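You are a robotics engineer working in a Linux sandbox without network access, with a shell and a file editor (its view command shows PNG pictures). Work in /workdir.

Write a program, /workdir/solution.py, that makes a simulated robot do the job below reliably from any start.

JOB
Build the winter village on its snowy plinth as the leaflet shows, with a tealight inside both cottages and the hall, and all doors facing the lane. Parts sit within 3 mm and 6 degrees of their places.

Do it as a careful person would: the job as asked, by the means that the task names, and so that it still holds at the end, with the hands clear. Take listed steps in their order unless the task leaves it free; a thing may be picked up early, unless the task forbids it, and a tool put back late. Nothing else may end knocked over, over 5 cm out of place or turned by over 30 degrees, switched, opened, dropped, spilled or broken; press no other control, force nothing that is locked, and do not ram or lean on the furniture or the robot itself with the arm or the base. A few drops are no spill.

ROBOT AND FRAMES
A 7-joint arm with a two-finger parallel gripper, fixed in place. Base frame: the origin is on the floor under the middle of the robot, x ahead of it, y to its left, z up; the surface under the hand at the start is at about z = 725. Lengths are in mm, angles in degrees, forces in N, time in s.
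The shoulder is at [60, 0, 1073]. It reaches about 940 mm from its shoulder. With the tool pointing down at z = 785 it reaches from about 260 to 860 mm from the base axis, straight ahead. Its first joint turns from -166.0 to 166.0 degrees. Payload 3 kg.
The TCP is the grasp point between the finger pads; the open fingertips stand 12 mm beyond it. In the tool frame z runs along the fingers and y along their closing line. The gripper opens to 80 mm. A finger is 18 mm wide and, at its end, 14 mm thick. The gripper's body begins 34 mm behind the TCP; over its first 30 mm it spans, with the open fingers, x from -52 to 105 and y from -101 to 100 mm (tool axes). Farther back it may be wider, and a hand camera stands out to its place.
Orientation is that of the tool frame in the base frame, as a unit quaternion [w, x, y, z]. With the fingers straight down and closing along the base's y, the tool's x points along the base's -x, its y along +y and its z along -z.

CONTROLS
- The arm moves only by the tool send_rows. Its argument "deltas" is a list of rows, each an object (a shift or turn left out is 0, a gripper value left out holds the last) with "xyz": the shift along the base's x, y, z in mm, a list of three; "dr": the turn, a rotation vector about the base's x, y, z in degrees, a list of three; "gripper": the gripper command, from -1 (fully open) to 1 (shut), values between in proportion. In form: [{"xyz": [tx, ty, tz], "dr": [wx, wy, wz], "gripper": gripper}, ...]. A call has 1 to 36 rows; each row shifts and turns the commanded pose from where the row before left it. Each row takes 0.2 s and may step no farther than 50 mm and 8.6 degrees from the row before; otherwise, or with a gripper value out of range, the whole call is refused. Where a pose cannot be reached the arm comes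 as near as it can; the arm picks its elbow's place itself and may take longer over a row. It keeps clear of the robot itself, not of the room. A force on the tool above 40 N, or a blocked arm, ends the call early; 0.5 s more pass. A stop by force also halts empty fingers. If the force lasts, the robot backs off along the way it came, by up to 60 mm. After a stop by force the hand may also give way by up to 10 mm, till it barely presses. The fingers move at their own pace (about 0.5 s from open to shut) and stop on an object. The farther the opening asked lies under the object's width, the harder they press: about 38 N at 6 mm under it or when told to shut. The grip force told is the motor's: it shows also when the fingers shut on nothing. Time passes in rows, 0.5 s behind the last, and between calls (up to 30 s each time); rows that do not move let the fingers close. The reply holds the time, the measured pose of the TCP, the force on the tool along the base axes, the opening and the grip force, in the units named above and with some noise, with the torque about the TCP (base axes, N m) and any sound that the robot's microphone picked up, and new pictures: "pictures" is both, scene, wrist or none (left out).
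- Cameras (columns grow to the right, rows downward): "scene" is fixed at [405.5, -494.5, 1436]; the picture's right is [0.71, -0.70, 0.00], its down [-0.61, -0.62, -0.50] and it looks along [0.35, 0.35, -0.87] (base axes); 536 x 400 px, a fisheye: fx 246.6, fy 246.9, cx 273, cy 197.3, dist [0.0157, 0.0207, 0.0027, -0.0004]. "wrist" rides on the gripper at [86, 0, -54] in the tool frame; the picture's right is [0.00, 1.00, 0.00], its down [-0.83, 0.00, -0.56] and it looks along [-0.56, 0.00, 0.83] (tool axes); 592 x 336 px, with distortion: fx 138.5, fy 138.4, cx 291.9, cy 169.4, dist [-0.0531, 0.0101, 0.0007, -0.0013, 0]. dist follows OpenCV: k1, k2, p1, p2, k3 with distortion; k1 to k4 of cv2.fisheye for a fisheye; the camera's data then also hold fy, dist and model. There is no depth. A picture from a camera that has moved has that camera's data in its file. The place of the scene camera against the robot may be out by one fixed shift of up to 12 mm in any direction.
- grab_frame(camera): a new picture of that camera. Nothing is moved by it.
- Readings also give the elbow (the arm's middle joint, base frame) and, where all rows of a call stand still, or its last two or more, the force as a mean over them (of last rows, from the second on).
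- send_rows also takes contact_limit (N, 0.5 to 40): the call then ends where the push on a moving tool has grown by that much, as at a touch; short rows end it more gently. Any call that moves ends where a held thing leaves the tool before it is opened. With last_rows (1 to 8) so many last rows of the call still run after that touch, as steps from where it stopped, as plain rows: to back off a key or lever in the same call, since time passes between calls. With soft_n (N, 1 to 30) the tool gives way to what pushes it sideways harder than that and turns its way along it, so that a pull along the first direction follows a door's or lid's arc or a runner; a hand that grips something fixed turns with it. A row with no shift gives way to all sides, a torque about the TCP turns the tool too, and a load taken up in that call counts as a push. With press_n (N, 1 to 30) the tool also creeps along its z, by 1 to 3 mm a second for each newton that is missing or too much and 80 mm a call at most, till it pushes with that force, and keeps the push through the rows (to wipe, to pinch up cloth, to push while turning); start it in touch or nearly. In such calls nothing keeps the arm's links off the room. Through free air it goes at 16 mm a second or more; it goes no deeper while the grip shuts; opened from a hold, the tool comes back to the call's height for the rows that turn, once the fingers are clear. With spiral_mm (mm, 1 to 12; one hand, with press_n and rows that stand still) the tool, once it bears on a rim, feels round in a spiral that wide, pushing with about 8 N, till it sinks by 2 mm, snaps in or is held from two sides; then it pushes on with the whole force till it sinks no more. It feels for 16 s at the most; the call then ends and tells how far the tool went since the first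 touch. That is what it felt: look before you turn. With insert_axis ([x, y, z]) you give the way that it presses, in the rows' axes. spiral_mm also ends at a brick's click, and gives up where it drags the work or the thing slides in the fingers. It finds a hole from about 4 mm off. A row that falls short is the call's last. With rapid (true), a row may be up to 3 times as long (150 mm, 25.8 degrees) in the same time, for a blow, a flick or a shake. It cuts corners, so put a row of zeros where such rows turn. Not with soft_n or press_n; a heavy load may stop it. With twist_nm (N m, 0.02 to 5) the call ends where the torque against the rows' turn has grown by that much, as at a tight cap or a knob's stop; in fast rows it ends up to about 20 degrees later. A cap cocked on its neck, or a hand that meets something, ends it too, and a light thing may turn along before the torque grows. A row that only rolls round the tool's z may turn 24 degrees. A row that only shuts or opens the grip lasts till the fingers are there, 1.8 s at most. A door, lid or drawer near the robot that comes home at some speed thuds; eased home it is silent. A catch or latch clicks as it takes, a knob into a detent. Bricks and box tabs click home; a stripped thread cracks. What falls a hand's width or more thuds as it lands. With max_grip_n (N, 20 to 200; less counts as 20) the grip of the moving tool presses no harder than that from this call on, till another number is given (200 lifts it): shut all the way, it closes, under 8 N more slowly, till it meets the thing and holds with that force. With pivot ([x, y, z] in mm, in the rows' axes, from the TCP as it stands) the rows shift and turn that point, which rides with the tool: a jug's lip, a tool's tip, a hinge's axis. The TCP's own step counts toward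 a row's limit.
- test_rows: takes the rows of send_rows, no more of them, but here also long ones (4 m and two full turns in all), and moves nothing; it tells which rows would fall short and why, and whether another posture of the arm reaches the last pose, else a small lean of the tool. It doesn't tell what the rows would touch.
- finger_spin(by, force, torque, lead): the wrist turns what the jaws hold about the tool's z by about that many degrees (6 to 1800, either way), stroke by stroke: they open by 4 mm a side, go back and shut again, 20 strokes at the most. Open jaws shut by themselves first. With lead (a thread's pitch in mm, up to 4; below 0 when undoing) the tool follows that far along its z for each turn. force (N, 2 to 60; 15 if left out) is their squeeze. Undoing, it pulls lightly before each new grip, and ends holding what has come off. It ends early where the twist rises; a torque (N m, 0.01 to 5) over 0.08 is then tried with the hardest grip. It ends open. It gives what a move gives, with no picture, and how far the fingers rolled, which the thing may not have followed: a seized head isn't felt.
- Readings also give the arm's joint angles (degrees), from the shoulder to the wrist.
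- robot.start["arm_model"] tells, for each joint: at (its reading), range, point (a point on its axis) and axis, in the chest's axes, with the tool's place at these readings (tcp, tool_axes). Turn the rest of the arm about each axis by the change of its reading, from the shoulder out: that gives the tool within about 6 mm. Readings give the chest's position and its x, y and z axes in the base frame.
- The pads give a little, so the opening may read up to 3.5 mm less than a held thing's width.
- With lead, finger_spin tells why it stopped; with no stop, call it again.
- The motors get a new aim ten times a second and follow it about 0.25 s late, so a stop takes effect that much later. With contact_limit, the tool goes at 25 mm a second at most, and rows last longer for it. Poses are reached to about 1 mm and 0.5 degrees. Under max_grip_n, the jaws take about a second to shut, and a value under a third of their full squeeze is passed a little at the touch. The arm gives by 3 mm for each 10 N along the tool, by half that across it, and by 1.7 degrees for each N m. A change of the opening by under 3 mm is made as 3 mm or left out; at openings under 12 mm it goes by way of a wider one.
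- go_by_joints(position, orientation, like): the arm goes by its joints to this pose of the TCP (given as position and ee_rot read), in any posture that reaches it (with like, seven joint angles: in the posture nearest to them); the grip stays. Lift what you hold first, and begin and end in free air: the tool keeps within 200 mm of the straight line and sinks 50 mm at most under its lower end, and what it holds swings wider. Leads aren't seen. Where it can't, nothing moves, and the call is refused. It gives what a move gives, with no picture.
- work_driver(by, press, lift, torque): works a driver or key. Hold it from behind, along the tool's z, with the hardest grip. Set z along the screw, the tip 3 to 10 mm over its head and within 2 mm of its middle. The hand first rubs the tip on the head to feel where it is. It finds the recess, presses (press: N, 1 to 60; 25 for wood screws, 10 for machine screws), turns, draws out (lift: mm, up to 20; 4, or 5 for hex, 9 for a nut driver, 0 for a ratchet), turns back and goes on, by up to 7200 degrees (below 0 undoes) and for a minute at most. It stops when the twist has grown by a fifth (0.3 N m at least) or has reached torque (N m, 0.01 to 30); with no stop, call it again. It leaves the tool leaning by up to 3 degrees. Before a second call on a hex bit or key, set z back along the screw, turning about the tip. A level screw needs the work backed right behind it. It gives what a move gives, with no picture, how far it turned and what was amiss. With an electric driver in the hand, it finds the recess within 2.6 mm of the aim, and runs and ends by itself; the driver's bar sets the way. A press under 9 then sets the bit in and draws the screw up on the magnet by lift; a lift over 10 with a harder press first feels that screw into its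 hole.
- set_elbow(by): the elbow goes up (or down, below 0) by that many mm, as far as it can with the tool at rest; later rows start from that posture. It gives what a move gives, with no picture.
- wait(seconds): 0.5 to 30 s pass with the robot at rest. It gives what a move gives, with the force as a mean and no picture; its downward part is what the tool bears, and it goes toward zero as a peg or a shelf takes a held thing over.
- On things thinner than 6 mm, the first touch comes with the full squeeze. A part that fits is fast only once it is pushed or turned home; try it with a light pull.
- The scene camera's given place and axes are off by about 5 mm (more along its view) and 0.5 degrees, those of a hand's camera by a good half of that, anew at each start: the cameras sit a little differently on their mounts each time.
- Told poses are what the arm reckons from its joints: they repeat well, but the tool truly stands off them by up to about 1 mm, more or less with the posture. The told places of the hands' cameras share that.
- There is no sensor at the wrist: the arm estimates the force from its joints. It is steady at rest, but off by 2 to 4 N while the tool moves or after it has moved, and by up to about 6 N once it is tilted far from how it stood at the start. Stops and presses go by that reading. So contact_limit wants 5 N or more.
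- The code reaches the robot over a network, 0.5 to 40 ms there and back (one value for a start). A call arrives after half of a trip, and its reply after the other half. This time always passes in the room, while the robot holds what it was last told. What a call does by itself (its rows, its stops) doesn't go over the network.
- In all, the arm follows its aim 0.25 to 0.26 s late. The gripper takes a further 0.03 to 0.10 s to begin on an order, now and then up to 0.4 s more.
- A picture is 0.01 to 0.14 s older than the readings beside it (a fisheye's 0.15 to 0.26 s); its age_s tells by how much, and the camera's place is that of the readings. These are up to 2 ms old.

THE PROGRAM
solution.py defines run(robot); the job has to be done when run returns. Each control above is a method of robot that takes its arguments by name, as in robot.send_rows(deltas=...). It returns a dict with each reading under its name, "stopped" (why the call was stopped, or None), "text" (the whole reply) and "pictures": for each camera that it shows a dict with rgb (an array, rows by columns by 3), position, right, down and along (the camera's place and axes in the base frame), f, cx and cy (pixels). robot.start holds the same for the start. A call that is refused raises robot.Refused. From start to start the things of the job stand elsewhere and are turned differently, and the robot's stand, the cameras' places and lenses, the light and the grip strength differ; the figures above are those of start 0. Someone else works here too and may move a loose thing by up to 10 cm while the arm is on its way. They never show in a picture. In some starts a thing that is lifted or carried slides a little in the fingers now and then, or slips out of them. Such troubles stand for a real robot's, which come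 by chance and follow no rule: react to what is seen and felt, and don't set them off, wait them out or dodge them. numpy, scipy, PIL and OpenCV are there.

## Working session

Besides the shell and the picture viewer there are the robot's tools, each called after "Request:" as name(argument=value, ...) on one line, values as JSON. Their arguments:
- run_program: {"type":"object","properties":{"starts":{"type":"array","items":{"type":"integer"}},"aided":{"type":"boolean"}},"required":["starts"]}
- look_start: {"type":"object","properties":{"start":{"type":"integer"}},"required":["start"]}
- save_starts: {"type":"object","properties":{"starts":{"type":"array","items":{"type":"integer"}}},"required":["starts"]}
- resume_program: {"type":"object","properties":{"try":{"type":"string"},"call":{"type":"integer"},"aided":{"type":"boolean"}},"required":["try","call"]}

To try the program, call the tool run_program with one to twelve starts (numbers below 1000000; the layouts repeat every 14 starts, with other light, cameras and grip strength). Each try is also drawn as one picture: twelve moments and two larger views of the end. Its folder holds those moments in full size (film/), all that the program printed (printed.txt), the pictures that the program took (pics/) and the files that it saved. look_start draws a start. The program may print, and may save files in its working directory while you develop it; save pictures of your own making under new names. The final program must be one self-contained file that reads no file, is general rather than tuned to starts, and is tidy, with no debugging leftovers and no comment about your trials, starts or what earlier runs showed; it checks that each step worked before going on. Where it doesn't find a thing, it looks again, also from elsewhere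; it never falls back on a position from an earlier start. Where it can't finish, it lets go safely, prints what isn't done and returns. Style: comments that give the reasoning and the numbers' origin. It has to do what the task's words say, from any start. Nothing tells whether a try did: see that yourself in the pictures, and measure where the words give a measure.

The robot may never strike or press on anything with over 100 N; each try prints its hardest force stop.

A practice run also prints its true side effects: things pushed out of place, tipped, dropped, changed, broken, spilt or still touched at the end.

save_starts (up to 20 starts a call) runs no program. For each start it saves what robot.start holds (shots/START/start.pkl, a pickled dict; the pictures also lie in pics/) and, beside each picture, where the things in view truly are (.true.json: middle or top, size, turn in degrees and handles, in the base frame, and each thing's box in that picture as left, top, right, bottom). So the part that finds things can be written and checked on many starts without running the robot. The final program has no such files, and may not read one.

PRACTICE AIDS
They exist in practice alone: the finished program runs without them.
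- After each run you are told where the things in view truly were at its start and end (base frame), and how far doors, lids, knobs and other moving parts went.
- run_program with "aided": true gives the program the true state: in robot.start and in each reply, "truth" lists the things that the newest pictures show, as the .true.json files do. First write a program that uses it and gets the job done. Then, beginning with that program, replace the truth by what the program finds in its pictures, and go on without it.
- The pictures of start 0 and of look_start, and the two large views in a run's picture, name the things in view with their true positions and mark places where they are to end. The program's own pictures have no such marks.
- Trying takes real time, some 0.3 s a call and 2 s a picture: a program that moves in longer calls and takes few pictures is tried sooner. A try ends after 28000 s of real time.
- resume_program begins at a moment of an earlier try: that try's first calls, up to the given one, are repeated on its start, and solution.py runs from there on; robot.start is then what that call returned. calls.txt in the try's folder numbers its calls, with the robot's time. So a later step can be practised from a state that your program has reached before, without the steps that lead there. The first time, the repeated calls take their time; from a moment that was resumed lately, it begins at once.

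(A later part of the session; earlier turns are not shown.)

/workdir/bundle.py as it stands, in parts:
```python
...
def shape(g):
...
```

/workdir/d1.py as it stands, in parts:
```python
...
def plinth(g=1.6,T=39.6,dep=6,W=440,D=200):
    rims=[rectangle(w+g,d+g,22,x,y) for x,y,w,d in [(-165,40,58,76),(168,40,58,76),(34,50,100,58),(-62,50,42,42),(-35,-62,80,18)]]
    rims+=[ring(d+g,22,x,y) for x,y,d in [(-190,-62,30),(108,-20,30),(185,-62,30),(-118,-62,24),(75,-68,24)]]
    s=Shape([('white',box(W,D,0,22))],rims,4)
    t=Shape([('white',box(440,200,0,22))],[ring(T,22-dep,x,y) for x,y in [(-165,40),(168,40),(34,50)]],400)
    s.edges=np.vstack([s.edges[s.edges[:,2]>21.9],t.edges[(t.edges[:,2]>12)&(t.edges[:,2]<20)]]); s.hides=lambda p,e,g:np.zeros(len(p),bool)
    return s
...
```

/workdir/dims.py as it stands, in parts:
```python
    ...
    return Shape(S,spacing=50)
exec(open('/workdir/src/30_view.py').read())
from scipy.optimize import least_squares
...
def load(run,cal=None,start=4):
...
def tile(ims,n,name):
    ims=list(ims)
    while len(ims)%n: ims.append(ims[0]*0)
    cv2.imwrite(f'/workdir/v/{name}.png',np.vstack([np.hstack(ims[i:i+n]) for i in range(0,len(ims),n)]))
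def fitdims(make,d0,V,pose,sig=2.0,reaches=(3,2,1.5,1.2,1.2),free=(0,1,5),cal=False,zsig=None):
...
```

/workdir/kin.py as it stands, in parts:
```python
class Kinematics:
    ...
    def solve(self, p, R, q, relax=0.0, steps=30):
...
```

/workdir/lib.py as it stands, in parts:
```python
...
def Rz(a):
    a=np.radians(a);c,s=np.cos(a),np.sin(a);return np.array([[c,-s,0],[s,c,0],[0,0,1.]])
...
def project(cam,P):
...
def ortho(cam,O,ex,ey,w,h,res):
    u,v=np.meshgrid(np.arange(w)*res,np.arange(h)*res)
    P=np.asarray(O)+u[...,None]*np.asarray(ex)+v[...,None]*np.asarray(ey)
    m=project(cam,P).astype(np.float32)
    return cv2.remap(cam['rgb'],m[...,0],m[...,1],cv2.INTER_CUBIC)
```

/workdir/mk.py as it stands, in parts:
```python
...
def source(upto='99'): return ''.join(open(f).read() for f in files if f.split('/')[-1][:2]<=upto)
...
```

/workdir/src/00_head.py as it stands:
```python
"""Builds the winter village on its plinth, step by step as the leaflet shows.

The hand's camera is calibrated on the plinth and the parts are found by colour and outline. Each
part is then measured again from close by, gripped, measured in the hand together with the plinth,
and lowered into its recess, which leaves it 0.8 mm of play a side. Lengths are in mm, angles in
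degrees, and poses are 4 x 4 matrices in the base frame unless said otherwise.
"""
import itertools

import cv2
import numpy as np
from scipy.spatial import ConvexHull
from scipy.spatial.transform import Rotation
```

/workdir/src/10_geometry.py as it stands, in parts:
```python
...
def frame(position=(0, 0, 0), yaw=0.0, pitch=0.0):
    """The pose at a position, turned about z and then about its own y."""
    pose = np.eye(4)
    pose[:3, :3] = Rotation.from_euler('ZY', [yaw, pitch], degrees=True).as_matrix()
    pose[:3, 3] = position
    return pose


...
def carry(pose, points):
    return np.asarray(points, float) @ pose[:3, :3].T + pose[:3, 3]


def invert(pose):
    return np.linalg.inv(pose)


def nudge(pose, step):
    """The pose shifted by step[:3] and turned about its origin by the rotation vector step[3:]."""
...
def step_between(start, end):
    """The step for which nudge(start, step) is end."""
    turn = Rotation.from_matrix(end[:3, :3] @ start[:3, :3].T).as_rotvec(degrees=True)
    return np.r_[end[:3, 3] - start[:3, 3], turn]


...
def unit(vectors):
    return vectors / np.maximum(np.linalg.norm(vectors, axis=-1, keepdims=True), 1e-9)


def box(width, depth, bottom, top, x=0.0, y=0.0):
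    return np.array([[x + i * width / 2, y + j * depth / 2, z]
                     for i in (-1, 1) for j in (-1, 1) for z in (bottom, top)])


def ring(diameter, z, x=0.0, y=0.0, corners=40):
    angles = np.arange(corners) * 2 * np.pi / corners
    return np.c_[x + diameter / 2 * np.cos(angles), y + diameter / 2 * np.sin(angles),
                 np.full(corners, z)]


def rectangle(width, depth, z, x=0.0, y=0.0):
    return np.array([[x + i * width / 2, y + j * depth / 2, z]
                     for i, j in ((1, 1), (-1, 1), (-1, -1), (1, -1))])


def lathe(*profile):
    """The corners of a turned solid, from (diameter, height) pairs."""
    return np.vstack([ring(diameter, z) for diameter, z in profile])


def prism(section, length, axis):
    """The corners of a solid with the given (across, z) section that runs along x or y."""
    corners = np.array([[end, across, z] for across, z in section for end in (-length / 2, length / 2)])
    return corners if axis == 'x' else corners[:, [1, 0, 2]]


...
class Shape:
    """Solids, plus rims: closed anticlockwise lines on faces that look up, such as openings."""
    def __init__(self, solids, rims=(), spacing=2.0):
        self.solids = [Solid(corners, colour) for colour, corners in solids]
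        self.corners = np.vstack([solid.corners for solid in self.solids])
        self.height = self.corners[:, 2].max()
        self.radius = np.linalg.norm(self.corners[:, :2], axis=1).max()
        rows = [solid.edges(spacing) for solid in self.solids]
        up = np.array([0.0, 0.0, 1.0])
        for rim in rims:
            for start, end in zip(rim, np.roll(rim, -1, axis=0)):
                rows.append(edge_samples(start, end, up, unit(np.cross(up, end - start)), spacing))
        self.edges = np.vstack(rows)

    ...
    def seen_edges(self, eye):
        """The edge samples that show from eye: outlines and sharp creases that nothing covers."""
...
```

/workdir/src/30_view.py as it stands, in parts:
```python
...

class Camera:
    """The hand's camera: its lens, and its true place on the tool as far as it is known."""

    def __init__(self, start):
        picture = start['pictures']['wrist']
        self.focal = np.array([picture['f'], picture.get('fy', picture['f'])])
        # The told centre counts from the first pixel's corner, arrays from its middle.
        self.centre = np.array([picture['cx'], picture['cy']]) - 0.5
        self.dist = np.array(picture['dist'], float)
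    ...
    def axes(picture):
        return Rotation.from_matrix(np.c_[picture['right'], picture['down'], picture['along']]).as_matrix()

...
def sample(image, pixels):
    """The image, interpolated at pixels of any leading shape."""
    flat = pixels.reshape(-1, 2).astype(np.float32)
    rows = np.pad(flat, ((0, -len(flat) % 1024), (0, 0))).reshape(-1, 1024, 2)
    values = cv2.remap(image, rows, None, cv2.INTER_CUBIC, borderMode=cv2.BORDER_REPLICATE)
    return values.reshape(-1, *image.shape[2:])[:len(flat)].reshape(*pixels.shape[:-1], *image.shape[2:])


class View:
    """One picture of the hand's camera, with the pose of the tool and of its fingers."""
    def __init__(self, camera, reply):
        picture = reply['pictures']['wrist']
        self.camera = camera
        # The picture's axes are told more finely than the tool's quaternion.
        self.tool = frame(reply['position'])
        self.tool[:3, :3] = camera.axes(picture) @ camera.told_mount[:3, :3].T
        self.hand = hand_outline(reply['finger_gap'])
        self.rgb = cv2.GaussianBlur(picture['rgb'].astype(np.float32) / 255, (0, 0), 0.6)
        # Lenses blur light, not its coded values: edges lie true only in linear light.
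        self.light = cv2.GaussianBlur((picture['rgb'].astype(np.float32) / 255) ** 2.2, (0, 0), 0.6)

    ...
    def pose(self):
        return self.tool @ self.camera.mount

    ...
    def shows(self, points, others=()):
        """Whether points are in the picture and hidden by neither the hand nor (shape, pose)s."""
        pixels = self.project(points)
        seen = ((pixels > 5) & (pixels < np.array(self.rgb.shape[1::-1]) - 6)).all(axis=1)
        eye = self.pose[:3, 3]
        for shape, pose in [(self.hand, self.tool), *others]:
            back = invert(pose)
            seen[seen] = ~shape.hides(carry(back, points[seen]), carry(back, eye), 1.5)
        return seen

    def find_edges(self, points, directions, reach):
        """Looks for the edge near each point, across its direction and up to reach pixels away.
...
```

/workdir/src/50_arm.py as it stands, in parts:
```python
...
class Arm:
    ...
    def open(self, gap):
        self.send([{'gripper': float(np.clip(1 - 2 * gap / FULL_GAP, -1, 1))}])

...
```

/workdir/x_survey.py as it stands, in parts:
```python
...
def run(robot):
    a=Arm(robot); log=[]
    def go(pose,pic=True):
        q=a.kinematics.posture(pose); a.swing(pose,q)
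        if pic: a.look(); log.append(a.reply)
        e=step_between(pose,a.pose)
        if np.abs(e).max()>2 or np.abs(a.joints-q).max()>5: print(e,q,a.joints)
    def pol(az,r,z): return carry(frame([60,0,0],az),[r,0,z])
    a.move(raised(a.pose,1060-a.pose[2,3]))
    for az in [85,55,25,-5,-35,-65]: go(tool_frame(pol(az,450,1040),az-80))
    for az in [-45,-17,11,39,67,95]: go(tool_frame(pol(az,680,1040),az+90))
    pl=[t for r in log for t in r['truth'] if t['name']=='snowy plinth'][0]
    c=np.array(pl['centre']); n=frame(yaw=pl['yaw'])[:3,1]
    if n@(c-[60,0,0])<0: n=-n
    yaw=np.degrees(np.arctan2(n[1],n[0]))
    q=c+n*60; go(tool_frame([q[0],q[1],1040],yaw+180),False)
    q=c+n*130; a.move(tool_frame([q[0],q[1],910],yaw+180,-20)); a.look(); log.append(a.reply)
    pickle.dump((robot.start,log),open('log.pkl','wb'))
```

View /workdir/v/a.png

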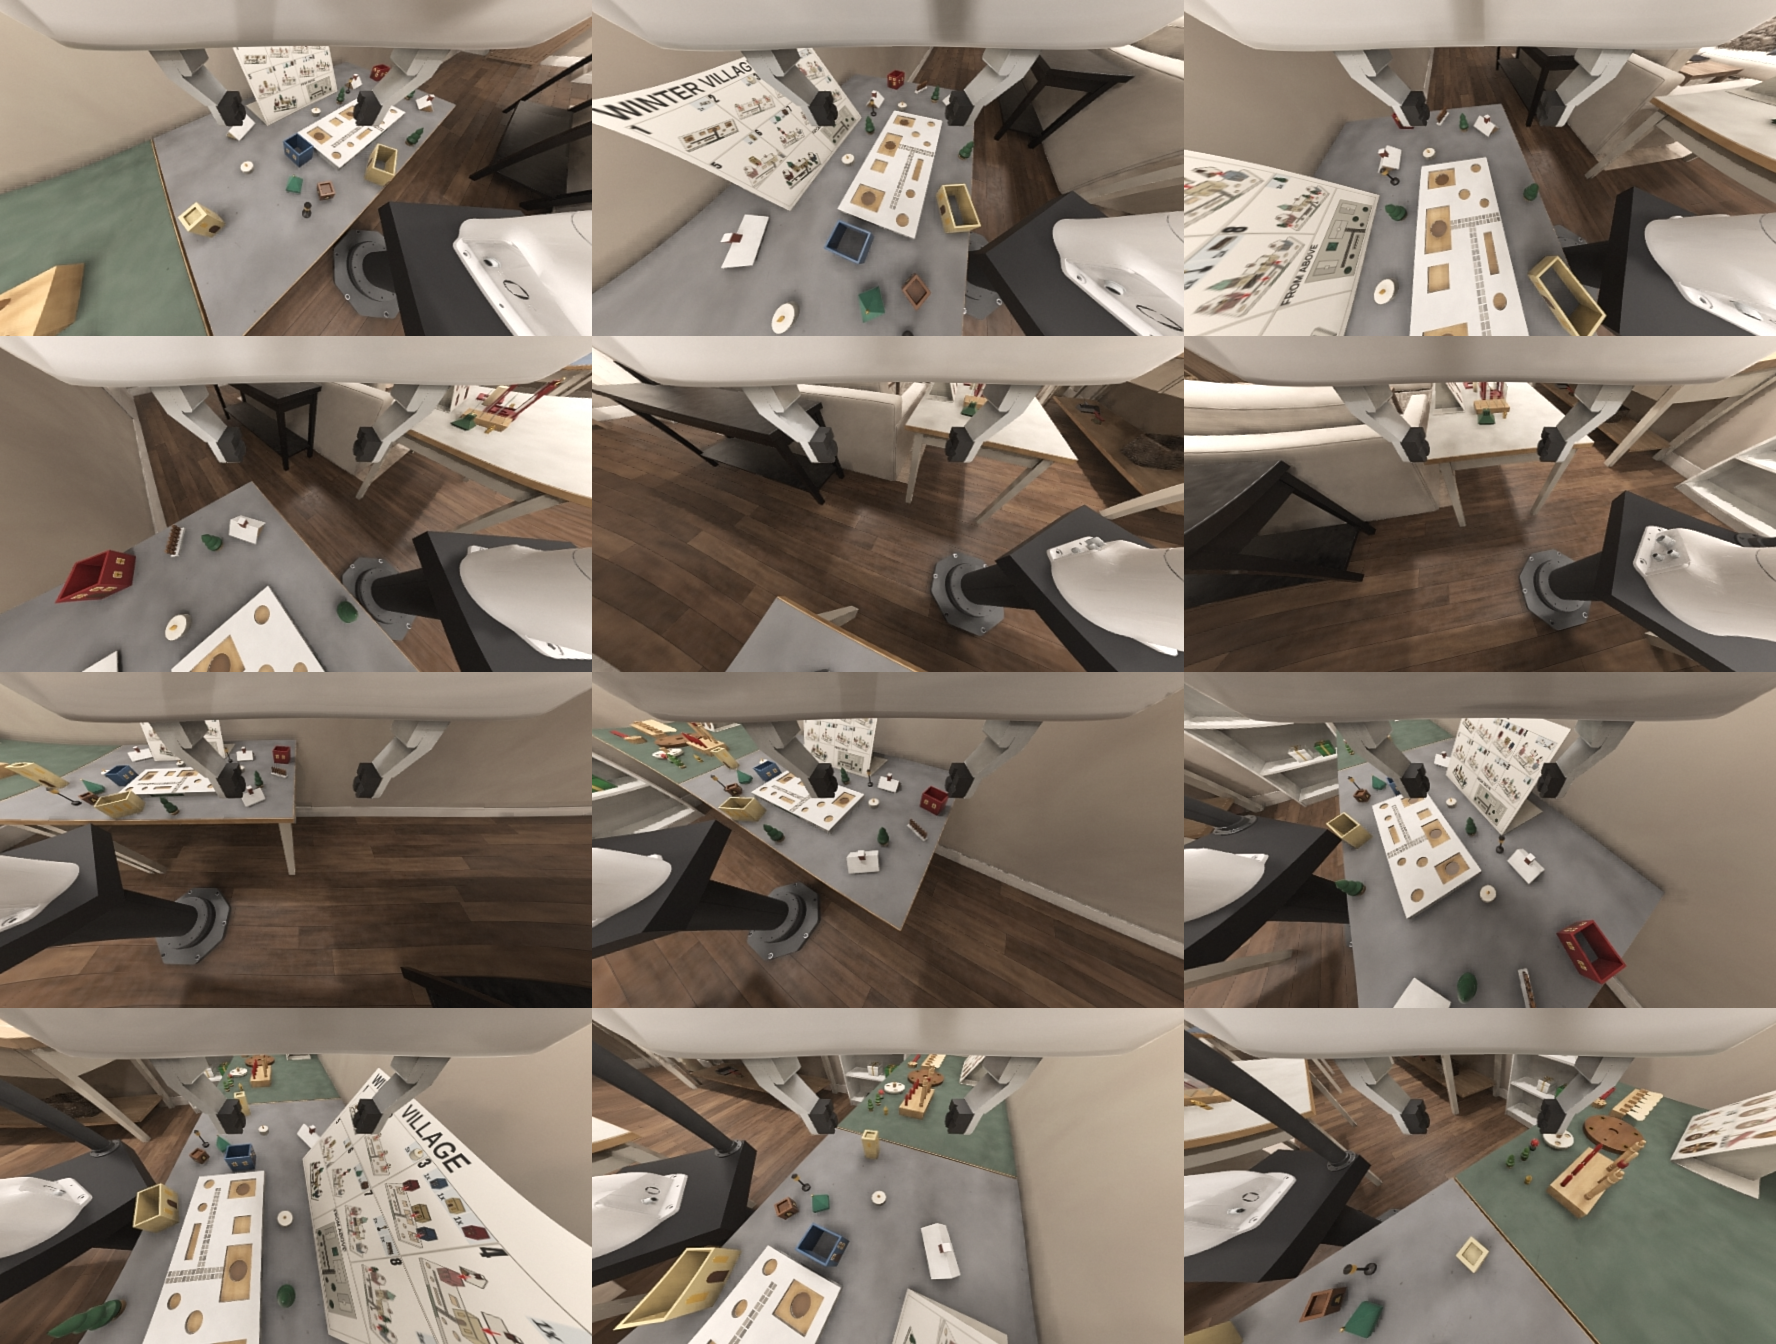

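```bash
cd /workdir; cat > faces.py <<'E'
from lib import *
import glob
D=[pickle.load(open(f,'rb')) for f in sorted(glob.glob('runs/01[23]_*/log.pkl'))]
R=[r for st,L in D for r in L]
extra=[]
for run in ('004_start4','005_start18','008_start4'):
    for r in pickle.load(open(f'runs/{run}/log.pkl','rb'))[:12 if run[2]=='4' else 99]:
        if 'position' in r: r['truth']=D[4][1][0]['truth']+D[4][1][3]['truth']; R.append(r)
rows=[]
for name,(w,d,h) in {'red cottage':(58,76,62),'blue cottage':(58,76,62),'cream church hall':(100,58,62),'cream church tower':(42,42,88)}.items():
    row=[]
    for k in range(4):
        best=[]
        for r in R:
            t=[t for t in r['truth'] if t['name']==name]
            if not t: continue
            t=t[0]; c=r['pictures']['wrist']; M=Rz(t['yaw']+90*k); W,Dp=(w,d) if k%2==0 else (d,w)
            ctr=np.array(t['centre'])+M@[0,-Dp/2,0]; s=np.array(c['position'])-ctr; uv=project(c,ctr)
            if 60<uv[0]<530 and 30<uv[1]<200: best.append(((s@(M@[0,-1,0]))/np.linalg.norm(s)**3,c,ctr,M))
        _,c,ctr,M=max(best,key=lambda b:b[0])
        row.append(ortho(c,ctr+M@[-55,0,50],M@[1,0,0],[0,0,-1],330,300,1/3)[...,::-1])
    rows.append(np.hstack(row))
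cv2.imwrite('v/a.png',(255*(np.vstack(rows)/255)**.7).astype(np.uint8))
E
python faces.py
```

```text
(no output)
```

View /workdir/v/a.png

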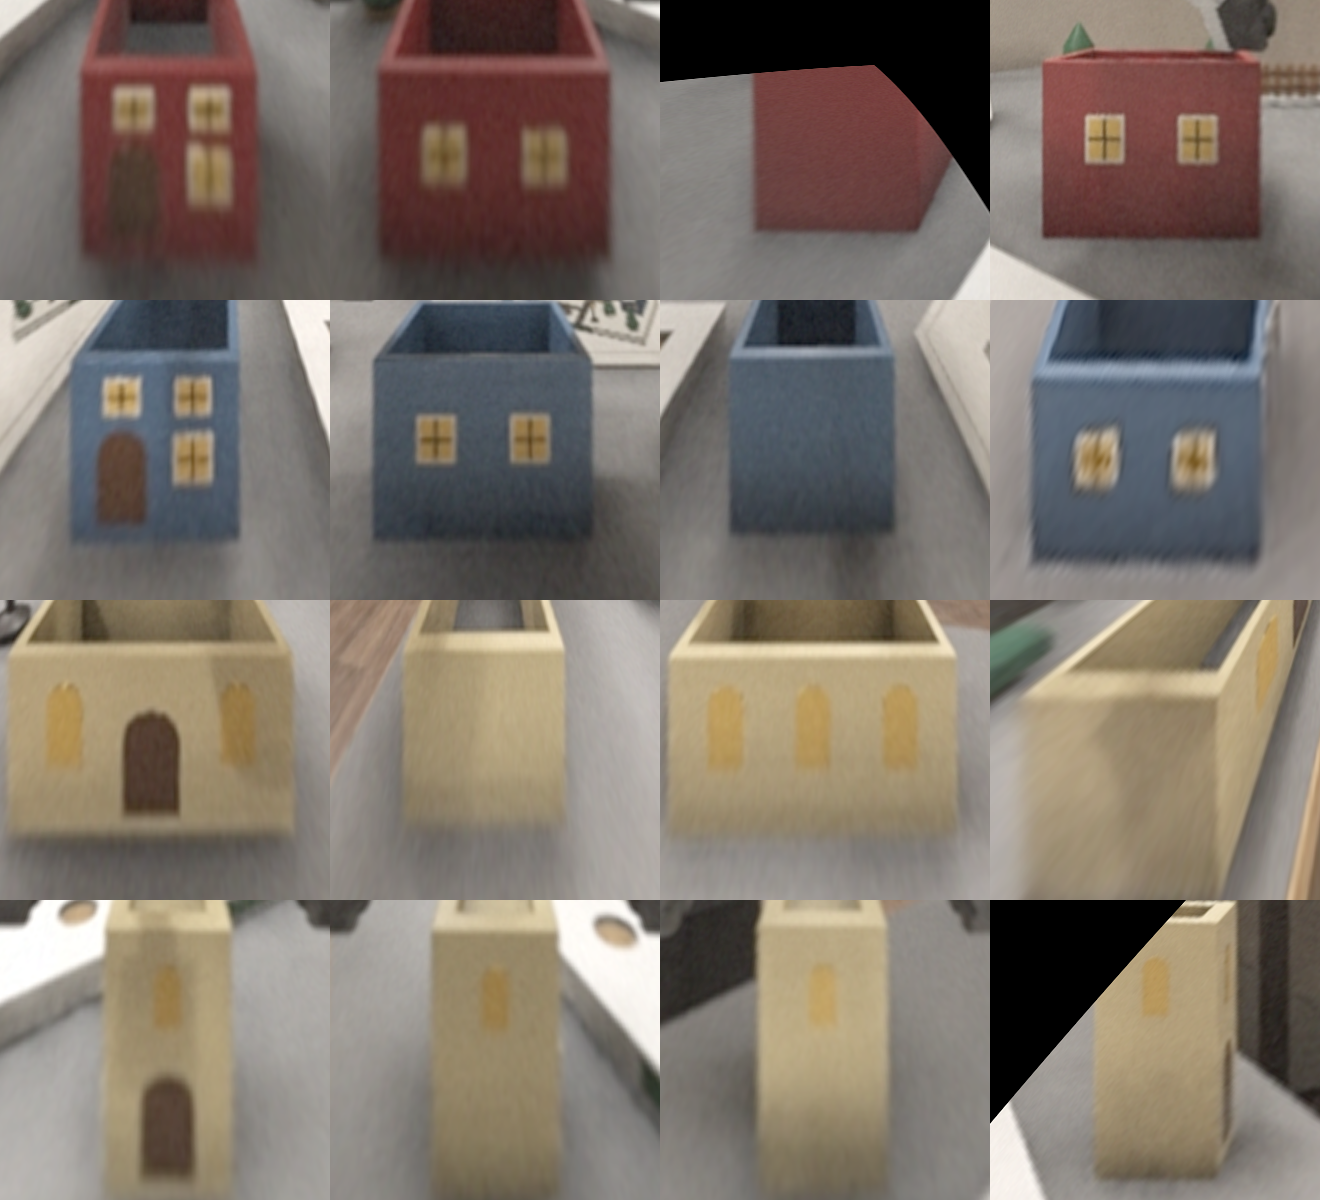

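```bash
cd /workdir; cat > src/20_parts.py <<'E'


# ---------------------------------------------------------------------------- the hand and kit

FULL_GAP = 80.0
CAMERA_PLACE = (86, 0, -54)
TABLE = 725.0           # as told; the plinth's pictures refine it
JOINT_RESERVE = 8.0     # kept from each joint's end, for the corrections that follow a plan


@functools.lru_cache(maxsize=None)
def fingers(gap):
    """The pads (told: 18 x 14, ending 12 beyond the TCP) and the shanks that flare behind them."""
    solids = []
    for side in (-1, 1):
        solids.append(box(18, 14, -10, 12, y=side * (gap / 2 + 7)))
        solids.append(np.vstack([rectangle(18, 12, -9, y=side * (gap / 2 + 9)),
                                 rectangle(22, 24, -35, y=side * (gap / 2 + 18))]))
    return Shape([(None, solid) for solid in solids], spacing=3)


@functools.lru_cache(maxsize=None)
def hand_outline(gap):
    """What the hand covers in its own pictures."""
    return Shape([(None, box(60, 202, -100, -35))] + [(None, s.corners) for s in fingers(gap).solids], spacing=50)


# The told extents of the gripper's body, split into the pieces that the scene camera shows.
HAND_BODY = Shape([(None, corners) for corners in (
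    np.vstack([rectangle(46, 202, -34), rectangle(64, 204, -100)]),      # palm
    box(30, 48, -100, -42, x=-38),                                       # box at its back
    box(36, 34, -86, -44, x=90),                                         # camera
    box(90, 16, -112, -72, x=45),                                        # camera's stalk
    box(110, 204, -165, -100), box(130, 130, -280, -165))], spacing=5)   # wrist

# Two opposite faces to pinch: the tool's yaws on the part, the width between the faces, how far
# they run to either side of the middle (0 on turned parts), and their bottom and top.
Faces = collections.namedtuple('Faces', 'yaws width run bottom top')
ACROSS_X, ACROSS_Y, ANY_SIDE, ALL_ROUND = (90, 270), (0, 180), range(0, 360, 90), range(0, 360, 15)


class Kind:
    """A sort of part, measured from pictures. Its origin is the middle of its foot.

    period is the turn after which its outline repeats (0: round), depth how far it sinks into its
    seat. A door looks along -y; front holds (x, z) spots on and beside the marks that tell it.
    """

    def __init__(self, name, solids, rims=(), period=0, faces=(), depth=7.0, front=None, spacing=2.0):
        self.name, self.period, self.faces, self.depth, self.front = name, period, faces, depth, front
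        self.shape = Shape(solids, rims, spacing)


def walls(name, colour, width, depth, faces, front):
    """An open box, 62 high, with walls of 4."""
    return Kind(name, [(colour, box(width, depth, 0, 62))], [rectangle(width - 8, depth - 8, 62)],
                180, faces, front=front)


def cottage(colour):
    # The brown door hardly shows on red, but only the front has windows in a gable wall.
    return walls(f'{colour} cottage', colour, 58, 76,
                 [Faces(ACROSS_X, 58, 38, 12, 62), Faces(ACROSS_Y, 76, 29, 12, 62)],
                 ([(-12, 48), (12, 48), (12, 28)], [(-12, 59), (0, 58), (12, 59), (12, 10), (0, 10)]))


def roof(name, length, ridge, axis):
    """Two slopes on a spigot that fits the walls; it is taken by its chimney."""
    spigot = (length - 15.6, 48.4) if axis == 'x' else (48.4, length - 15.6)
    top = ridge + 18
    return Kind(name, [('white', prism([(0, ridge), (-32, 8.5), (32, 8.5), (-31, 7), (31, 7)], length, axis)),
                       ('brown', box(16, 16, ridge - 10, top - 2)), ('white', box(16.5, 16.5, top - 2, top)),
                       (None, box(*spigot, 0, 7.5))], period=180, faces=[Faces(ANY_SIDE, 16, 8, ridge - 8, top)])


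CHURCH_DOOR = ([(x, z) for x in (-3, 3) for z in (14, 20, 26)], [(x, z) for x in (-15, 15) for z in (14, 20, 26)])
SOCKET = 27.6
TEALIGHT = Kind('tealight', [('white', lathe((38, 0), (38, 20))), ('amber', lathe((5.5, 20), (8, 26), (1, 36)))],
                faces=[Faces(ALL_ROUND, 38, 0, 0, 20)], depth=4.0)
RED, BLUE = cottage('red'), cottage('blue')
HALL = walls('hall', 'cream', 100, 58, [Faces(ACROSS_Y, 58, 50, 12, 62)], CHURCH_DOOR)
SHORT_ROOF, LONG_ROOF = roof('short roof', 82, 41, 'y'), roof('long roof', 106, 43, 'x')
TOWER = Kind('tower', [('cream', box(42, 42, 0, 88))], [rectangle(SOCKET, SOCKET, 88)], 90,
             [Faces(ANY_SIDE, 42, 21, 40, 88)], front=CHURCH_DOOR)
BELFRY = Kind('belfry', [('brown', box(38, 38, 7, 39)), (None, box(26, 26, 0, 7.5))],
              [rectangle(SOCKET, SOCKET, 39)], 90, [Faces(ANY_SIDE, 38, 19, 10, 39)])
SPIRE = Kind('spire', [('teal', np.vstack([box(41, 41, 7, 18), rectangle(5, 5, 59)])), (None, box(26, 26, 0, 7.5)),
                       ('amber', lathe((2, 60), (5.4, 62), (5.4, 63.5), (2, 65.4)))],
             period=90, faces=[Faces(ANY_SIDE, 41, 20, 7, 18)])
LAMP = Kind('lamp', [('black', lathe((24, 0), (24, 7), (6, 10))), ('black', lathe((5, 8), (5, 56))),
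                     ('amber', lathe((15, 55), (15, 66.5))), ('black', lathe((17, 66.5), (17, 67.2), (1, 76)))],
            faces=[Faces(ALL_ROUND, 15, 0, 55, 66)])
FIR = Kind('fir', [('brown', lathe((30, 0), (30, 9))), ('green', lathe((36, 11), (36, 21), (18, 31))),
                   ('green', lathe((28, 31.5), (28, 39), (13.5, 50))), ('green', lathe((20, 50), (20, 58), (1.5, 75)))],
           faces=[Faces(ALL_ROUND, 20, 0, 50, 58)])
# Only a hand that lies along the fence has room in front of the church, so it is pinched endwise.
PICKET = prism([(-3.75, 7), (3.75, 7), (-3.75, 33), (3.75, 33), (0, 38)], 4, 'y')
FENCE = Kind('fence', [('white', box(80, 18, 0, 7))] + [('brown', PICKET + (11.2 * k, 0, 0)) for k in range(-3, 4)],
             period=180, faces=[Faces(ACROSS_X, 75, 2, 10, 33)])

# The leaflet's steps 2 to 8: each part, its x and y on the plinth, and the step it stands on, if
# any. The lane lies on the plinth's -y side, so no part is turned against the plinth.
Step = collections.namedtuple('Step', 'name kind x y on', defaults=[None])
STEPS = [
    Step("red cottage's tealight", TEALIGHT, -165, 40), Step("hall's tealight", TEALIGHT, 34, 50),
    Step("blue cottage's tealight", TEALIGHT, 168, 40),
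    Step('red cottage', RED, -165, 40), Step('hall', HALL, 34, 50), Step('blue cottage', BLUE, 168, 40),
    Step("red cottage's roof", SHORT_ROOF, -165, 40, 'red cottage'), Step("hall's roof", LONG_ROOF, 34, 50, 'hall'),
    Step("blue cottage's roof", SHORT_ROOF, 168, 40, 'blue cottage'),
    Step('tower', TOWER, -62, 50), Step('belfry', BELFRY, -62, 50, 'tower'), Step('spire', SPIRE, -62, 50, 'belfry'),
    Step('fence', FENCE, -35, -62), Step('left lamp', LAMP, -118, -62), Step('right lamp', LAMP, 75, -68),
    Step('left fir', FIR, -190, -62), Step('middle fir', FIR, 108, -20), Step('right fir', FIR, 185, -62)]
PLINTH_TOP, RECESS_FLOOR, WELL_FLOOR, PLAY = 22.0, 15.0, 11.0, 0.8


def recess(step):
    """The rim of the recess that takes a step's part: its foot, with the play all round."""
    width, depth = np.ptp(step.kind.shape.solids[0].corners[:, :2], axis=0) + 2 * PLAY
    if step.kind.period:
        return rectangle(width, depth, PLINTH_TOP, step.x, step.y)
    return ring(width, PLINTH_TOP, step.x, step.y, corners=24)


RECESSES = [recess(step) for step in STEPS if step.on is None and step.kind is not TEALIGHT]
PLINTH = Kind('plinth', [('white', box(440, 200, 0, PLINTH_TOP))], RECESSES, period=360, spacing=4.0)
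# An A3 card that stands like a tent; its printed side looks along -y.
LEAFLET = Kind('leaflet', [('white', prism([(-97, 0), (97, 0), (16, 268), (22, 268)], 420, 'x'))],
               period=360, spacing=8.0)


class Thing:
    """A part, the plinth or the leaflet, where it is believed to be."""

    def __init__(self, kind, pose):
        self.kind, self.shape, self.pose = kind, kind.shape, pose

    @property
    def middle(self):
        return carry(self.pose, [0, 0, self.shape.height / 2])

    def distance_to(self, point):
        """Over the table, from the thing's middle."""
        return np.linalg.norm(self.pose[:2, 3] - point[:2])
E
python - <<'E'
import re
p='/workdir/src/00_head.py'; s=open(p).read().replace("import itertools\n","import collections\nimport functools\nimport itertools\n"); open(p,'w').write(s)
p='/workdir/src/30_view.py'; s=open(p).read()
s=s.replace("self.hand = hand_outline(reply['finger_gap'])","self.hand = hand_outline(round(reply['finger_gap']))")
s=s.replace('''hidden by neither the hand nor (shape, pose)s."""''','''hidden by neither the hand nor other things."""''')
s=s.replace("for shape, pose in [(self.hand, self.tool), *others]:","for shape, pose in [(self.hand, self.tool)] + [(other.shape, other.pose) for other in others]:")
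s+='''

def edges_in(view, thing, others):
    """The thing's edge samples that a view shows, as points and directions in the base frame."""
    eye = view.pose[:3, 3]
    edges = thing.shape.seen_edges(carry(invert(thing.pose), eye))
    points = carry(thing.pose, edges[:, :3])
    seen = view.shows(points, in_the_way(others, eye, thing))
    return points[seen], edges[seen, 3:6] @ thing.pose[:3, :3].T


def in_the_way(others, eye, thing):
    """Those of the other things that come near the line of sight to a thing."""
    sight = thing.middle - eye

    def is_near(other):
        along = np.clip((other.middle - eye) @ sight / (sight @ sight), 0, 1)
        return np.linalg.norm(eye + along * sight - other.middle) < other.shape.size + thing.shape.size

    return [other for other in others if other is not thing and is_near(other)]


def fit(thing, views, spread, others=(), reaches=(3, 2, 1.3), axes=np.eye(3), calibrate=False):
    """Moves a thing till its edges lie on those in the views; returns the share of them that do.

    spread tells how far the pose may be out, along and about the given axes. With calibrate, the
    camera's place on the tool is fitted as well. Round by round, edges are sought less far away.
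    """
    camera, probe = views[0].camera, 0.05
    freedoms = np.kron(np.eye(2), axes.T) * np.array(spread)[:, None]
    # The camera's place is told to about 3 mm and 0.3 degrees.
    slack = np.diag([3, 3, 3, 0.3, 0.3, 0.3]) if calibrate else np.zeros((0, 6))
    first, amounts, share = thing.pose, np.zeros(6 + len(slack)), 0.0
    for reach in reaches:
        if calibrate:
            amounts[6:] = step_between(camera.told_mount, camera.mount) / slack.diagonal()
        misses, rates, weights = [], [], []
        for view in views:
            points, directions = edges_in(view, thing, others)
            if len(points) < 8:
                continue
            found, normals, contrast = view.find_edges(points, directions, reach)
            pixels, local = view.project(points), carry(invert(thing.pose), points)
            moved = [view.project(carry(nudge(thing.pose, probe * step), local)) for step in freedoms]
            moved += [camera.project(carry(invert(view.tool @ nudge(camera.mount, probe * step)), points))
                      for step in slack]
            rates.append(((np.array(moved) - pixels) * normals).sum(axis=2).T / probe)
            misses.append(((found - pixels) * normals).sum(axis=1))
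            weights.append(np.clip(contrast / CLEAR_EDGE, 0, 1) ** 2)
        if not misses:
            return 0.0
        misses, rates, weights = (np.concatenate(rows) for rows in (misses, rates, weights))
        change = np.zeros(len(amounts))
        for _ in range(8):
            # Far misses are other edges. Neighbouring samples err alike, so each counts for a pixel.
            trust = weights / (1 + ((misses - rates @ change) / (reach / 4)) ** 2)
            change = np.linalg.solve((rates.T * trust) @ rates + np.eye(len(amounts)),
                                     (rates.T * trust) @ misses - amounts)
        amounts += change
        thing.pose = nudge(first, amounts[:6] @ freedoms)
        if calibrate:
            camera.mount = nudge(camera.told_mount, amounts[6:] @ slack)
        share = np.mean(weights * (np.abs(misses - rates @ change) < 0.6))
    return share
'''
s=s.replace("class Camera:","CLEAR_EDGE = 0.08       # contrast from which an edge stands well above the pictures' grain\n\n\nclass Camera:",1)
open(p,'w').write(s)
p='/workdir/src/10_geometry.py'; s=open(p).read()
s=s.replace("        rows = [solid.edges(spacing)","        self.size = np.hypot(self.radius, self.height / 2)\n        rows = [solid.edges(spacing)")
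open(p,'w').write(s)
E
cat > dev.py <<'E'
import pickle,glob,time,mk
exec(mk.source())
np.set_printoptions(suppress=True,precision=2,linewidth=200)
NAMES={'snowy plinth':PLINTH,'battery tealight':TEALIGHT,'red cottage':RED,'blue cottage':BLUE,'short snowy roof':SHORT_ROOF,'long snowy roof':LONG_ROOF,'cream church hall':HALL,'cream church tower':TOWER,'brown belfry':BELFRY,'teal spire':SPIRE,'green wooden fir':FIR,'black lamp post':LAMP,'brown picket fence':FENCE,'winter village leaflet':LEAFLET}
LOGS=sorted(glob.glob('/workdir/runs/01[23]_*/log.pkl'))
def truths(replies):
    T=[]
    for r in replies:
        for t in r.get('truth',[]):
            if t['name'] in NAMES:
                th=Thing(NAMES[t['name']],frame([*t['centre'][:2],t['foot_top_z'][0]+.3],t['yaw']))
                if not any(o.kind is th.kind and o.distance_to(th.pose[:3,3])<5 for o in T): T.append(th)
    return T
def load(f):
    st,L=pickle.load(open(f,'rb')); cam=Camera(st)
    return st,[View(cam,r) for r in L],truths([st]+L)
def overlay(v,things,k=2,others=None,crop=None):
    im=cv2.resize((v.rgb[...,::-1]**.8*255).clip(0,255).astype(np.uint8),None,fx=k,fy=k,interpolation=cv2.INTER_CUBIC)
    for t in things:
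        P,_=edges_in(v,t,things if others is None else others)
        for p in v.project(P): cv2.circle(im,tuple((((p+.5)*k-.5)*16).astype(int)),10,(255,0,255),-1,cv2.LINE_AA,4)
    if crop is not None:
        c=np.clip(v.project(crop[0]).astype(int),crop[1],[592-crop[1],336-crop[1]]); im=im[(c[1]-crop[1])*k:(c[1]+crop[1])*k,(c[0]-crop[1])*k:(c[0]+crop[1])*k]
    return im[::-1,::-1].copy()
def tile(ims,n,name='a'):
    ims=list(ims)
    while len(ims)%n: ims.append(ims[0]*0)
    cv2.imwrite(f'/workdir/v/{name}.png',np.vstack([np.hstack(ims[i:i+n]) for i in range(0,len(ims),n)]))
E
cat > t1.py <<'E'
exec(open('dev.py').read())
out={}
for f in LOGS:
    st,V,T=load(f); pl=[t for t in T if t.kind is PLINTH][0]; p0=pl.pose.copy(); t0=time.time()
    sh=fit(pl,V,[5,5,2,.01,.01,2],[t for t in T if t.kind is not LEAFLET],reaches=(5,4,3,2,1.3,1.3),calibrate=True)
    cam=V[0].camera
    print(f[14:25],len(T),round(sh,2),step_between(p0,pl.pose),step_between(cam.told_mount,cam.mount),round(time.time()-t0,1))
    out[f]=cam.mount
    s=''
    for t in T:
        if t.kind in (PLINTH,LEAFLET): continue
        p0=t.pose.copy(); sh=fit(t,[v for v in V if np.linalg.norm(v.pose[:3,3]-t.middle)<560],[3,3,.01,.01,.01,3 if t.kind.period else .01],T,reaches=(2,1.3))
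        d=step_between(p0,t.pose); s+=f' {t.kind.name[:4]} {sh:.2f}/{np.linalg.norm(d[:2]):.1f}'
    print('   ',s)
pickle.dump(out,open('mounts.pkl','wb'))
E
python t1.py
```

```text
012_start14 20 0.92 [ 0.19  1.18 -1.27  0.   -0.   -0.  ] [ 0.24  2.44 -0.61 -0.19 -0.05  0.38] 1.1
     teal 0.76/1.5 red  0.79/1.0 shor 0.71/1.2 teal 0.72/0.7 hall 0.77/1.7 long 0.80/1.7 teal 0.69/0.9 blue 0.79/0.8 shor 0.81/0.8 towe 0.80/0.5 belf 0.74/0.9 spir 0.75/0.8 fir 0.59/0.7 fir 0.61/1.0 lamp 0.73/1.2 fir 0.65/1.9 lamp 0.79/1.9 fenc 0.58/1.5
012_start15 16 0.92 [ 0.03 -0.47 -1.01 -0.   -0.    0.08] [-3.57  0.04  6.28 -0.03 -0.15 -0.11] 0.8
     teal 0.69/1.0 red  0.70/0.7 shor 0.74/0.4 teal 0.80/0.8 hall 0.88/1.0 long 0.78/0.4 teal 0.76/0.7 blue 0.73/1.4 shor 0.77/0.3 towe 0.74/1.4 belf 0.75/1.5 spir 0.71/1.9 fir 0.64/0.6 fir 0.63/0.1 fir 0.63/0.1
012_start16 16 0.89 [ 0.15 -0.67 -0.19  0.   -0.    0.18] [ 4.71 -0.16 -1.81  0.16  0.19 -0.13] 1.4
     teal 0.74/0.6 red  0.79/0.7 shor 0.81/0.7 teal 0.77/0.5 hall 0.70/0.9 long 0.73/1.4 teal 0.74/0.6 blue 0.72/1.5 shor 0.72/1.3 towe 0.77/0.7 belf 0.74/0.7 spir 0.55/1.5 fir 0.62/1.2 fir 0.52/0.6 fir 0.55/0.6
012_start17 16 0.91 [-0.27 -0.91  0.04 -0.    0.    0.3 ] [ 1.65  0.87  3.03  0.04  0.27 -0.19] 1.2
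     teal 0.80/0.8 red  0.64/0.6 shor 0.76/0.6 teal 0.76/1.0 hall 0.80/0.3 long 0.74/0.8 teal 0.78/0.2 blue 0.66/0.8 shor 0.83/0.3 towe 0.85/0.5 belf 0.74/0.4 spir 0.61/1.1 fir 0.62/1.6 fir 0.51/1.9 fir 0.57/1.2
012_start18 16 0.9 [-0.69  0.05  0.21  0.    0.    0.02] [-2.54  0.09 -1.59  0.09  0.22 -0.01] 1.1
     teal 0.72/1.1 red  0.66/0.3 shor 0.76/1.0 teal 0.74/0.7 hall 0.73/0.4 long 0.78/0.8 teal 0.74/0.5 blue 0.73/0.8 shor 0.81/0.4 towe 0.79/0.9 belf 0.71/0.9 spir 0.57/0.2 fir 0.53/0.5 fir 0.63/0.3 fir 0.53/0.4
012_start19 16 0.89 [ 0.13 -0.39 -2.23  0.   -0.   -0.05] [ 1.18 -1.39 -3.87  0.22 -0.07 -0.18] 1.0
     teal 0.66/0.8 red  0.65/1.6 shor 0.69/0.8 teal 0.62/0.9 hall 0.65/0.9 long 0.76/0.7 teal 0.60/0.4 blue 0.66/1.5 shor 0.82/0.4 towe 0.83/0.9 belf 0.68/0.7 spir 0.67/1.0 fir 0.55/1.0 fir 0.52/1.3 fir 0.59/0.6
012_start20 16 0.88 [0.27 0.28 2.5  0.   0.   0.21] [-0.06 -0.03  1.53 -0.26 -0.16  0.67] 1.2
     teal 0.64/1.4 red  0.65/1.3 shor 0.73/1.0 teal 0.71/1.4 hall 0.72/0.4 long 0.63/0.6 teal 0.65/2.0 blue 0.54/1.2 shor 0.70/1.1 towe 0.70/1.1 belf 0.60/0.5 spir 0.55/0.6 fir 0.45/2.2 fir 0.45/1.0 fir 0.48/1.0
012_start21 16 0.9 [-0.35  0.44 -0.07  0.   -0.   -0.47] [-2.96 -0.77  2.34 -0.06  0.01 -0.15] 0.7
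     teal 0.79/1.0 red  0.81/0.7 shor 0.83/1.4 teal 0.76/0.9 hall 0.88/0.7 long 0.77/1.3 teal 0.76/0.9 blue 0.79/0.6 shor 0.86/0.6 towe 0.80/1.1 belf 0.84/1.0 spir 0.59/1.1 fir 0.60/0.9 fir 0.59/1.0 fir 0.65/0.8
012_start22 16 0.91 [ 0.1   0.79 -2.14  0.   -0.    0.16] [-4.91  1.21  6.23  0.15  0.5  -0.07] 0.7
     teal 0.71/0.7 red  0.71/1.6 shor 0.73/1.1 teal 0.64/0.8 hall 0.71/1.2 long 0.73/0.1 teal 0.66/0.7 blue 0.74/1.1 shor 0.72/1.4 towe 0.82/0.6 belf 0.75/1.4 spir 0.65/0.6 fir 0.58/0.9 fir 0.62/0.6 fir 0.63/0.9
012_start23 16 0.92 [ 0.38  0.06  0.22  0.   -0.   -0.1 ] [ 2.31 -1.65  1.47  0.26  0.12 -0.11] 0.7
     teal 0.80/0.4 red  0.79/0.5 shor 0.76/0.7 teal 0.80/0.3 hall 0.86/0.8 long 0.77/1.0 teal 0.71/0.4 blue 0.76/0.7 shor 0.83/0.9 towe 0.89/0.5 belf 0.74/0.9 spir 0.57/0.4 fir 0.53/1.1 fir 0.59/0.7 fir 0.55/0.2
012_start24 16 0.9 [-0.35  1.09 -0.39  0.   -0.    0.09] [-5.66 -2.02  2.61 -0.09  0.1  -0.18] 1.0
     teal 0.80/1.8 red  0.77/1.0 shor 0.79/1.4 teal 0.73/1.4 hall 0.77/0.9 long 0.77/1.1 teal 0.76/1.1 blue 0.73/1.3 shor 0.87/1.6 towe 0.79/2.0 belf 0.75/1.6 spir 0.61/1.3 fir 0.59/1.1 fir 0.63/1.5 fir 0.54/0.4
012_start25 16 0.89 [ 0.79 -0.05 -0.94 -0.   -0.   -0.18] [ 2.48 -0.32 -3.6  -0.03  0.04 -0.08] 1.0
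     teal 0.65/1.4 red  0.74/1.3 shor 0.81/1.2 teal 0.70/1.4 hall 0.77/1.0 long 0.69/0.7 teal 0.71/0.8 blue 0.67/1.5 shor 0.83/0.9 towe 0.71/1.2 belf 0.76/0.6 spir 0.61/1.2 fir 0.60/1.7 fir 0.63/0.8 fir 0.61/1.4
013_start26 16 0.91 [ 0.14  0.6  -1.59  0.   -0.   -0.36] [ 0.34 -0.99  3.89 -0.08  0.12  0.12] 0.7
     teal 0.65/1.0 red  0.66/1.4 shor 0.76/0.9 teal 0.62/0.8 hall 0.74/1.0 long 0.82/1.4 teal 0.71/1.3 blue 0.72/0.8 shor 0.76/0.9 towe 0.83/1.2 belf 0.73/1.0 spir 0.68/1.2 fir 0.66/0.5 fir 0.63/1.2 fir 0.58/0.3
013_start27 18 0.89 [ 0.64  0.75  0.41  0.   -0.    0.1 ] [ 5.24  1.47 -3.9   0.09  0.31  0.2 ] 0.8
     teal 0.76/0.7 red  0.76/0.2 shor 0.82/1.1 teal 0.72/0.9 hall 0.85/0.8 long 0.77/0.9 teal 0.73/0.9 blue 0.76/0.4 shor 0.80/1.0 towe 0.85/0.2 belf 0.76/0.9 spir 0.68/0.7 fir 0.59/0.8 fir 0.56/1.1 fir 0.59/1.5 lamp 0.70/1.2 lamp 0.74/0.7
```

```bash
cd /workdir; cat > t2.py <<'E'
exec(open('dev.py').read())
M=pickle.load(open('mounts.pkl','rb')); rng=np.random.default_rng(0)
def surf(shape,n):
    out=[]
    for s in shape.solids:
        if s.colour is None: continue
        tri=s.hull.points[s.hull.simplices]; area=np.linalg.norm(np.cross(tri[:,1]-tri[:,0],tri[:,2]-tri[:,0]),axis=1)/2
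        i=rng.choice(len(tri),int(area.sum()/n)+3,p=area/area.sum()); P=np.einsum('ij,ijk->ik',rng.dirichlet([1,1,1],len(i)),tri[i])
        out.append((s.colour,P,s.hull.equations[i,:3]))
    return out
S={}
for f in LOGS:
    st,V,T=load(f); V[0].camera.mount=M[f]; pl=[t for t in T if t.kind is PLINTH][0]
    g=np.array([[x,y,0] for x in range(-500,501,20) for y in range(-220,221,20) if abs(x)>240 or abs(y)>120]); G=carry(pl.pose,g)
    refs=[]
    for v in V:
        seen=v.shows(G,[t for t in T if t.kind is LEAFLET])&(np.linalg.norm(G-v.pose[:3,3],axis=1)<650)
        if seen.sum()<40: continue
        c=sample(v.light,v.project(G[seen])); ref=np.median(c,0); refs.append(ref)
        def feat(c):
            l=np.log(c.clip(0)/ref+.02); return np.c_[l[:,0]-l[:,1],l[:,2]-l[:,1],l.mean(1)]
        S.setdefault('mat',[]).append(feat(c))
        for t in T:
            if np.linalg.norm(t.middle-v.pose[:3,3])>520: continue
            for col,P,N in surf(t.shape,40 if t.shape.size<100 else 2000):
                P=carry(t.pose,P); N=N@t.pose[:3,:3].T; ok=((unit(v.pose[:3,3]-P)*N).sum(1)>.3)
                if not ok.any(): continue
                P=P[ok]+N[ok]*1.7; ok2=v.shows(P,T); P=P[ok2]-N[ok][ok2]*1.7
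                if len(P): S.setdefault(t.kind.name+':'+col,[]).append(feat(sample(v.light,v.project(P))))
    refs=np.array(refs); print(f[14:25],np.log(refs[:,0]/refs[:,1]).round(2),np.log(refs[:,2]/refs[:,1]).mean().round(2),refs[:,1].round(2))
import matplotlib; matplotlib.use('Agg'); import matplotlib.pyplot as plt
fig,ax=plt.subplots(1,2,figsize=(19,9))
for k,v in S.items():
    v=np.vstack(v); print(f'{k:20s}',len(v),np.percentile(v,[10,50,90],axis=0).T.round(2).tolist())
    v=v[rng.choice(len(v),500)]; c={'mat':'gray','white':'pink','amber':'orange','cream':'khaki'}.get(k.split(':')[-1],k.split(':')[-1])
    ax[0].scatter(v[:,0],v[:,1],s=4,c=c); ax[1].scatter(v[:,0]-v[:,1],v[:,2],s=4,c=c)
plt.tight_layout(); plt.savefig('v/a.png',dpi=80)
E
python t2.py
```

```text
012_start14 [0.15 0.16 0.16 0.17 0.17 0.15 0.17 0.16 0.14 0.15] -0.1 [0.23 0.17 0.19 0.21 0.21 0.19 0.17 0.25 0.27 0.19]
012_start15 [0.01 0.02 0.02 0.03 0.03 0.01 0.03 0.03 0.03 0.02] -0.01 [0.37 0.28 0.25 0.26 0.26 0.21 0.24 0.36 0.36 0.28]
012_start16 [ 0.29  0.05 -0.    0.03  0.04  0.05  0.06 -0.    0.   -0.01  0.29  0.47  0.01] -0.13 [0.1  0.19 0.17 0.16 0.13 0.17 0.11 0.21 0.24 0.21 0.08 0.03 0.21]
012_start17 [0.21 0.08 0.07 0.08 0.09 0.1  0.13 0.06 0.07 0.08 0.19 0.08] -0.2 [0.22 0.26 0.22 0.18 0.19 0.17 0.11 0.21 0.26 0.24 0.22 0.17]
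012_start18 [0.18 0.05 0.05 0.05 0.06 0.05 0.06 0.06 0.07 0.06 0.16 0.05] -0.12 [0.29 0.34 0.35 0.21 0.22 0.28 0.22 0.2  0.33 0.34 0.28 0.26]
012_start19 [-0.05 -0.06 -0.06 -0.05 -0.01 -0.06 -0.05 -0.05 -0.06 -0.06 -0.05] -0.02 [0.34 0.33 0.25 0.26 0.24 0.22 0.24 0.22 0.34 0.33 0.24]
012_start20 [0.12 0.11 0.13 0.14 0.51 0.14 0.22 0.11 0.12 0.14 0.12] -0.15 [0.2  0.19 0.14 0.15 0.09 0.14 0.14 0.18 0.2  0.22 0.16]
012_start21 [0.12 0.11 0.12 0.12 0.12 0.12 0.15 0.12 0.12 0.11 0.12] -0.11 [0.29 0.21 0.19 0.2  0.22 0.19 0.16 0.17 0.24 0.23 0.16]
012_start22 [ 0.01 -0.    0.02  0.02  0.02  0.01  0.01  0.02  0.02  0.02  0.09  0.03] -0.01 [0.24 0.23 0.18 0.2  0.2  0.22 0.21 0.2  0.2  0.21 0.24 0.21]
012_start23 [0.07 0.02 0.01 0.03 0.04 0.04 0.05 0.02 0.02 0.03 0.08 0.02] -0.0 [0.23 0.19 0.22 0.16 0.14 0.19 0.19 0.22 0.21 0.3  0.24 0.15]
012_start24 [0.   0.   0.02 0.   0.02 0.01 0.01 0.01 0.04 0.01] -0.08 [0.23 0.22 0.16 0.18 0.18 0.18 0.16 0.17 0.19 0.19]
012_start25 [0.15 0.15 0.17 0.17 0.18 0.19 0.16 0.16 0.16 0.17 0.16 0.16] -0.17 [0.19 0.21 0.14 0.16 0.17 0.19 0.17 0.16 0.15 0.19 0.23 0.16]
013_start26 [0.1  0.1  0.09 0.1  0.12 0.08 0.09 0.09 0.1  0.1  0.08 0.1 ] -0.07 [0.33 0.33 0.25 0.24 0.26 0.23 0.27 0.25 0.28 0.35 0.38 0.24]
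013_start27 [0.35 0.37 0.39 0.39 0.36 0.42 0.37 0.41 0.39 0.35 0.43 0.39] -0.2 [0.21 0.19 0.13 0.19 0.24 0.18 0.16 0.14 0.18 0.27 0.21 0.18]Traceback (most recent call last):
  File "/workdir/t2.py", line 31, in <module>
    import matplotlib; matplotlib.use('Agg'); import matplotlib.pyplot as plt
    ^^^^^^^^^^^^^^^^^
ModuleNotFoundError: No module named 'matplotlib'
```

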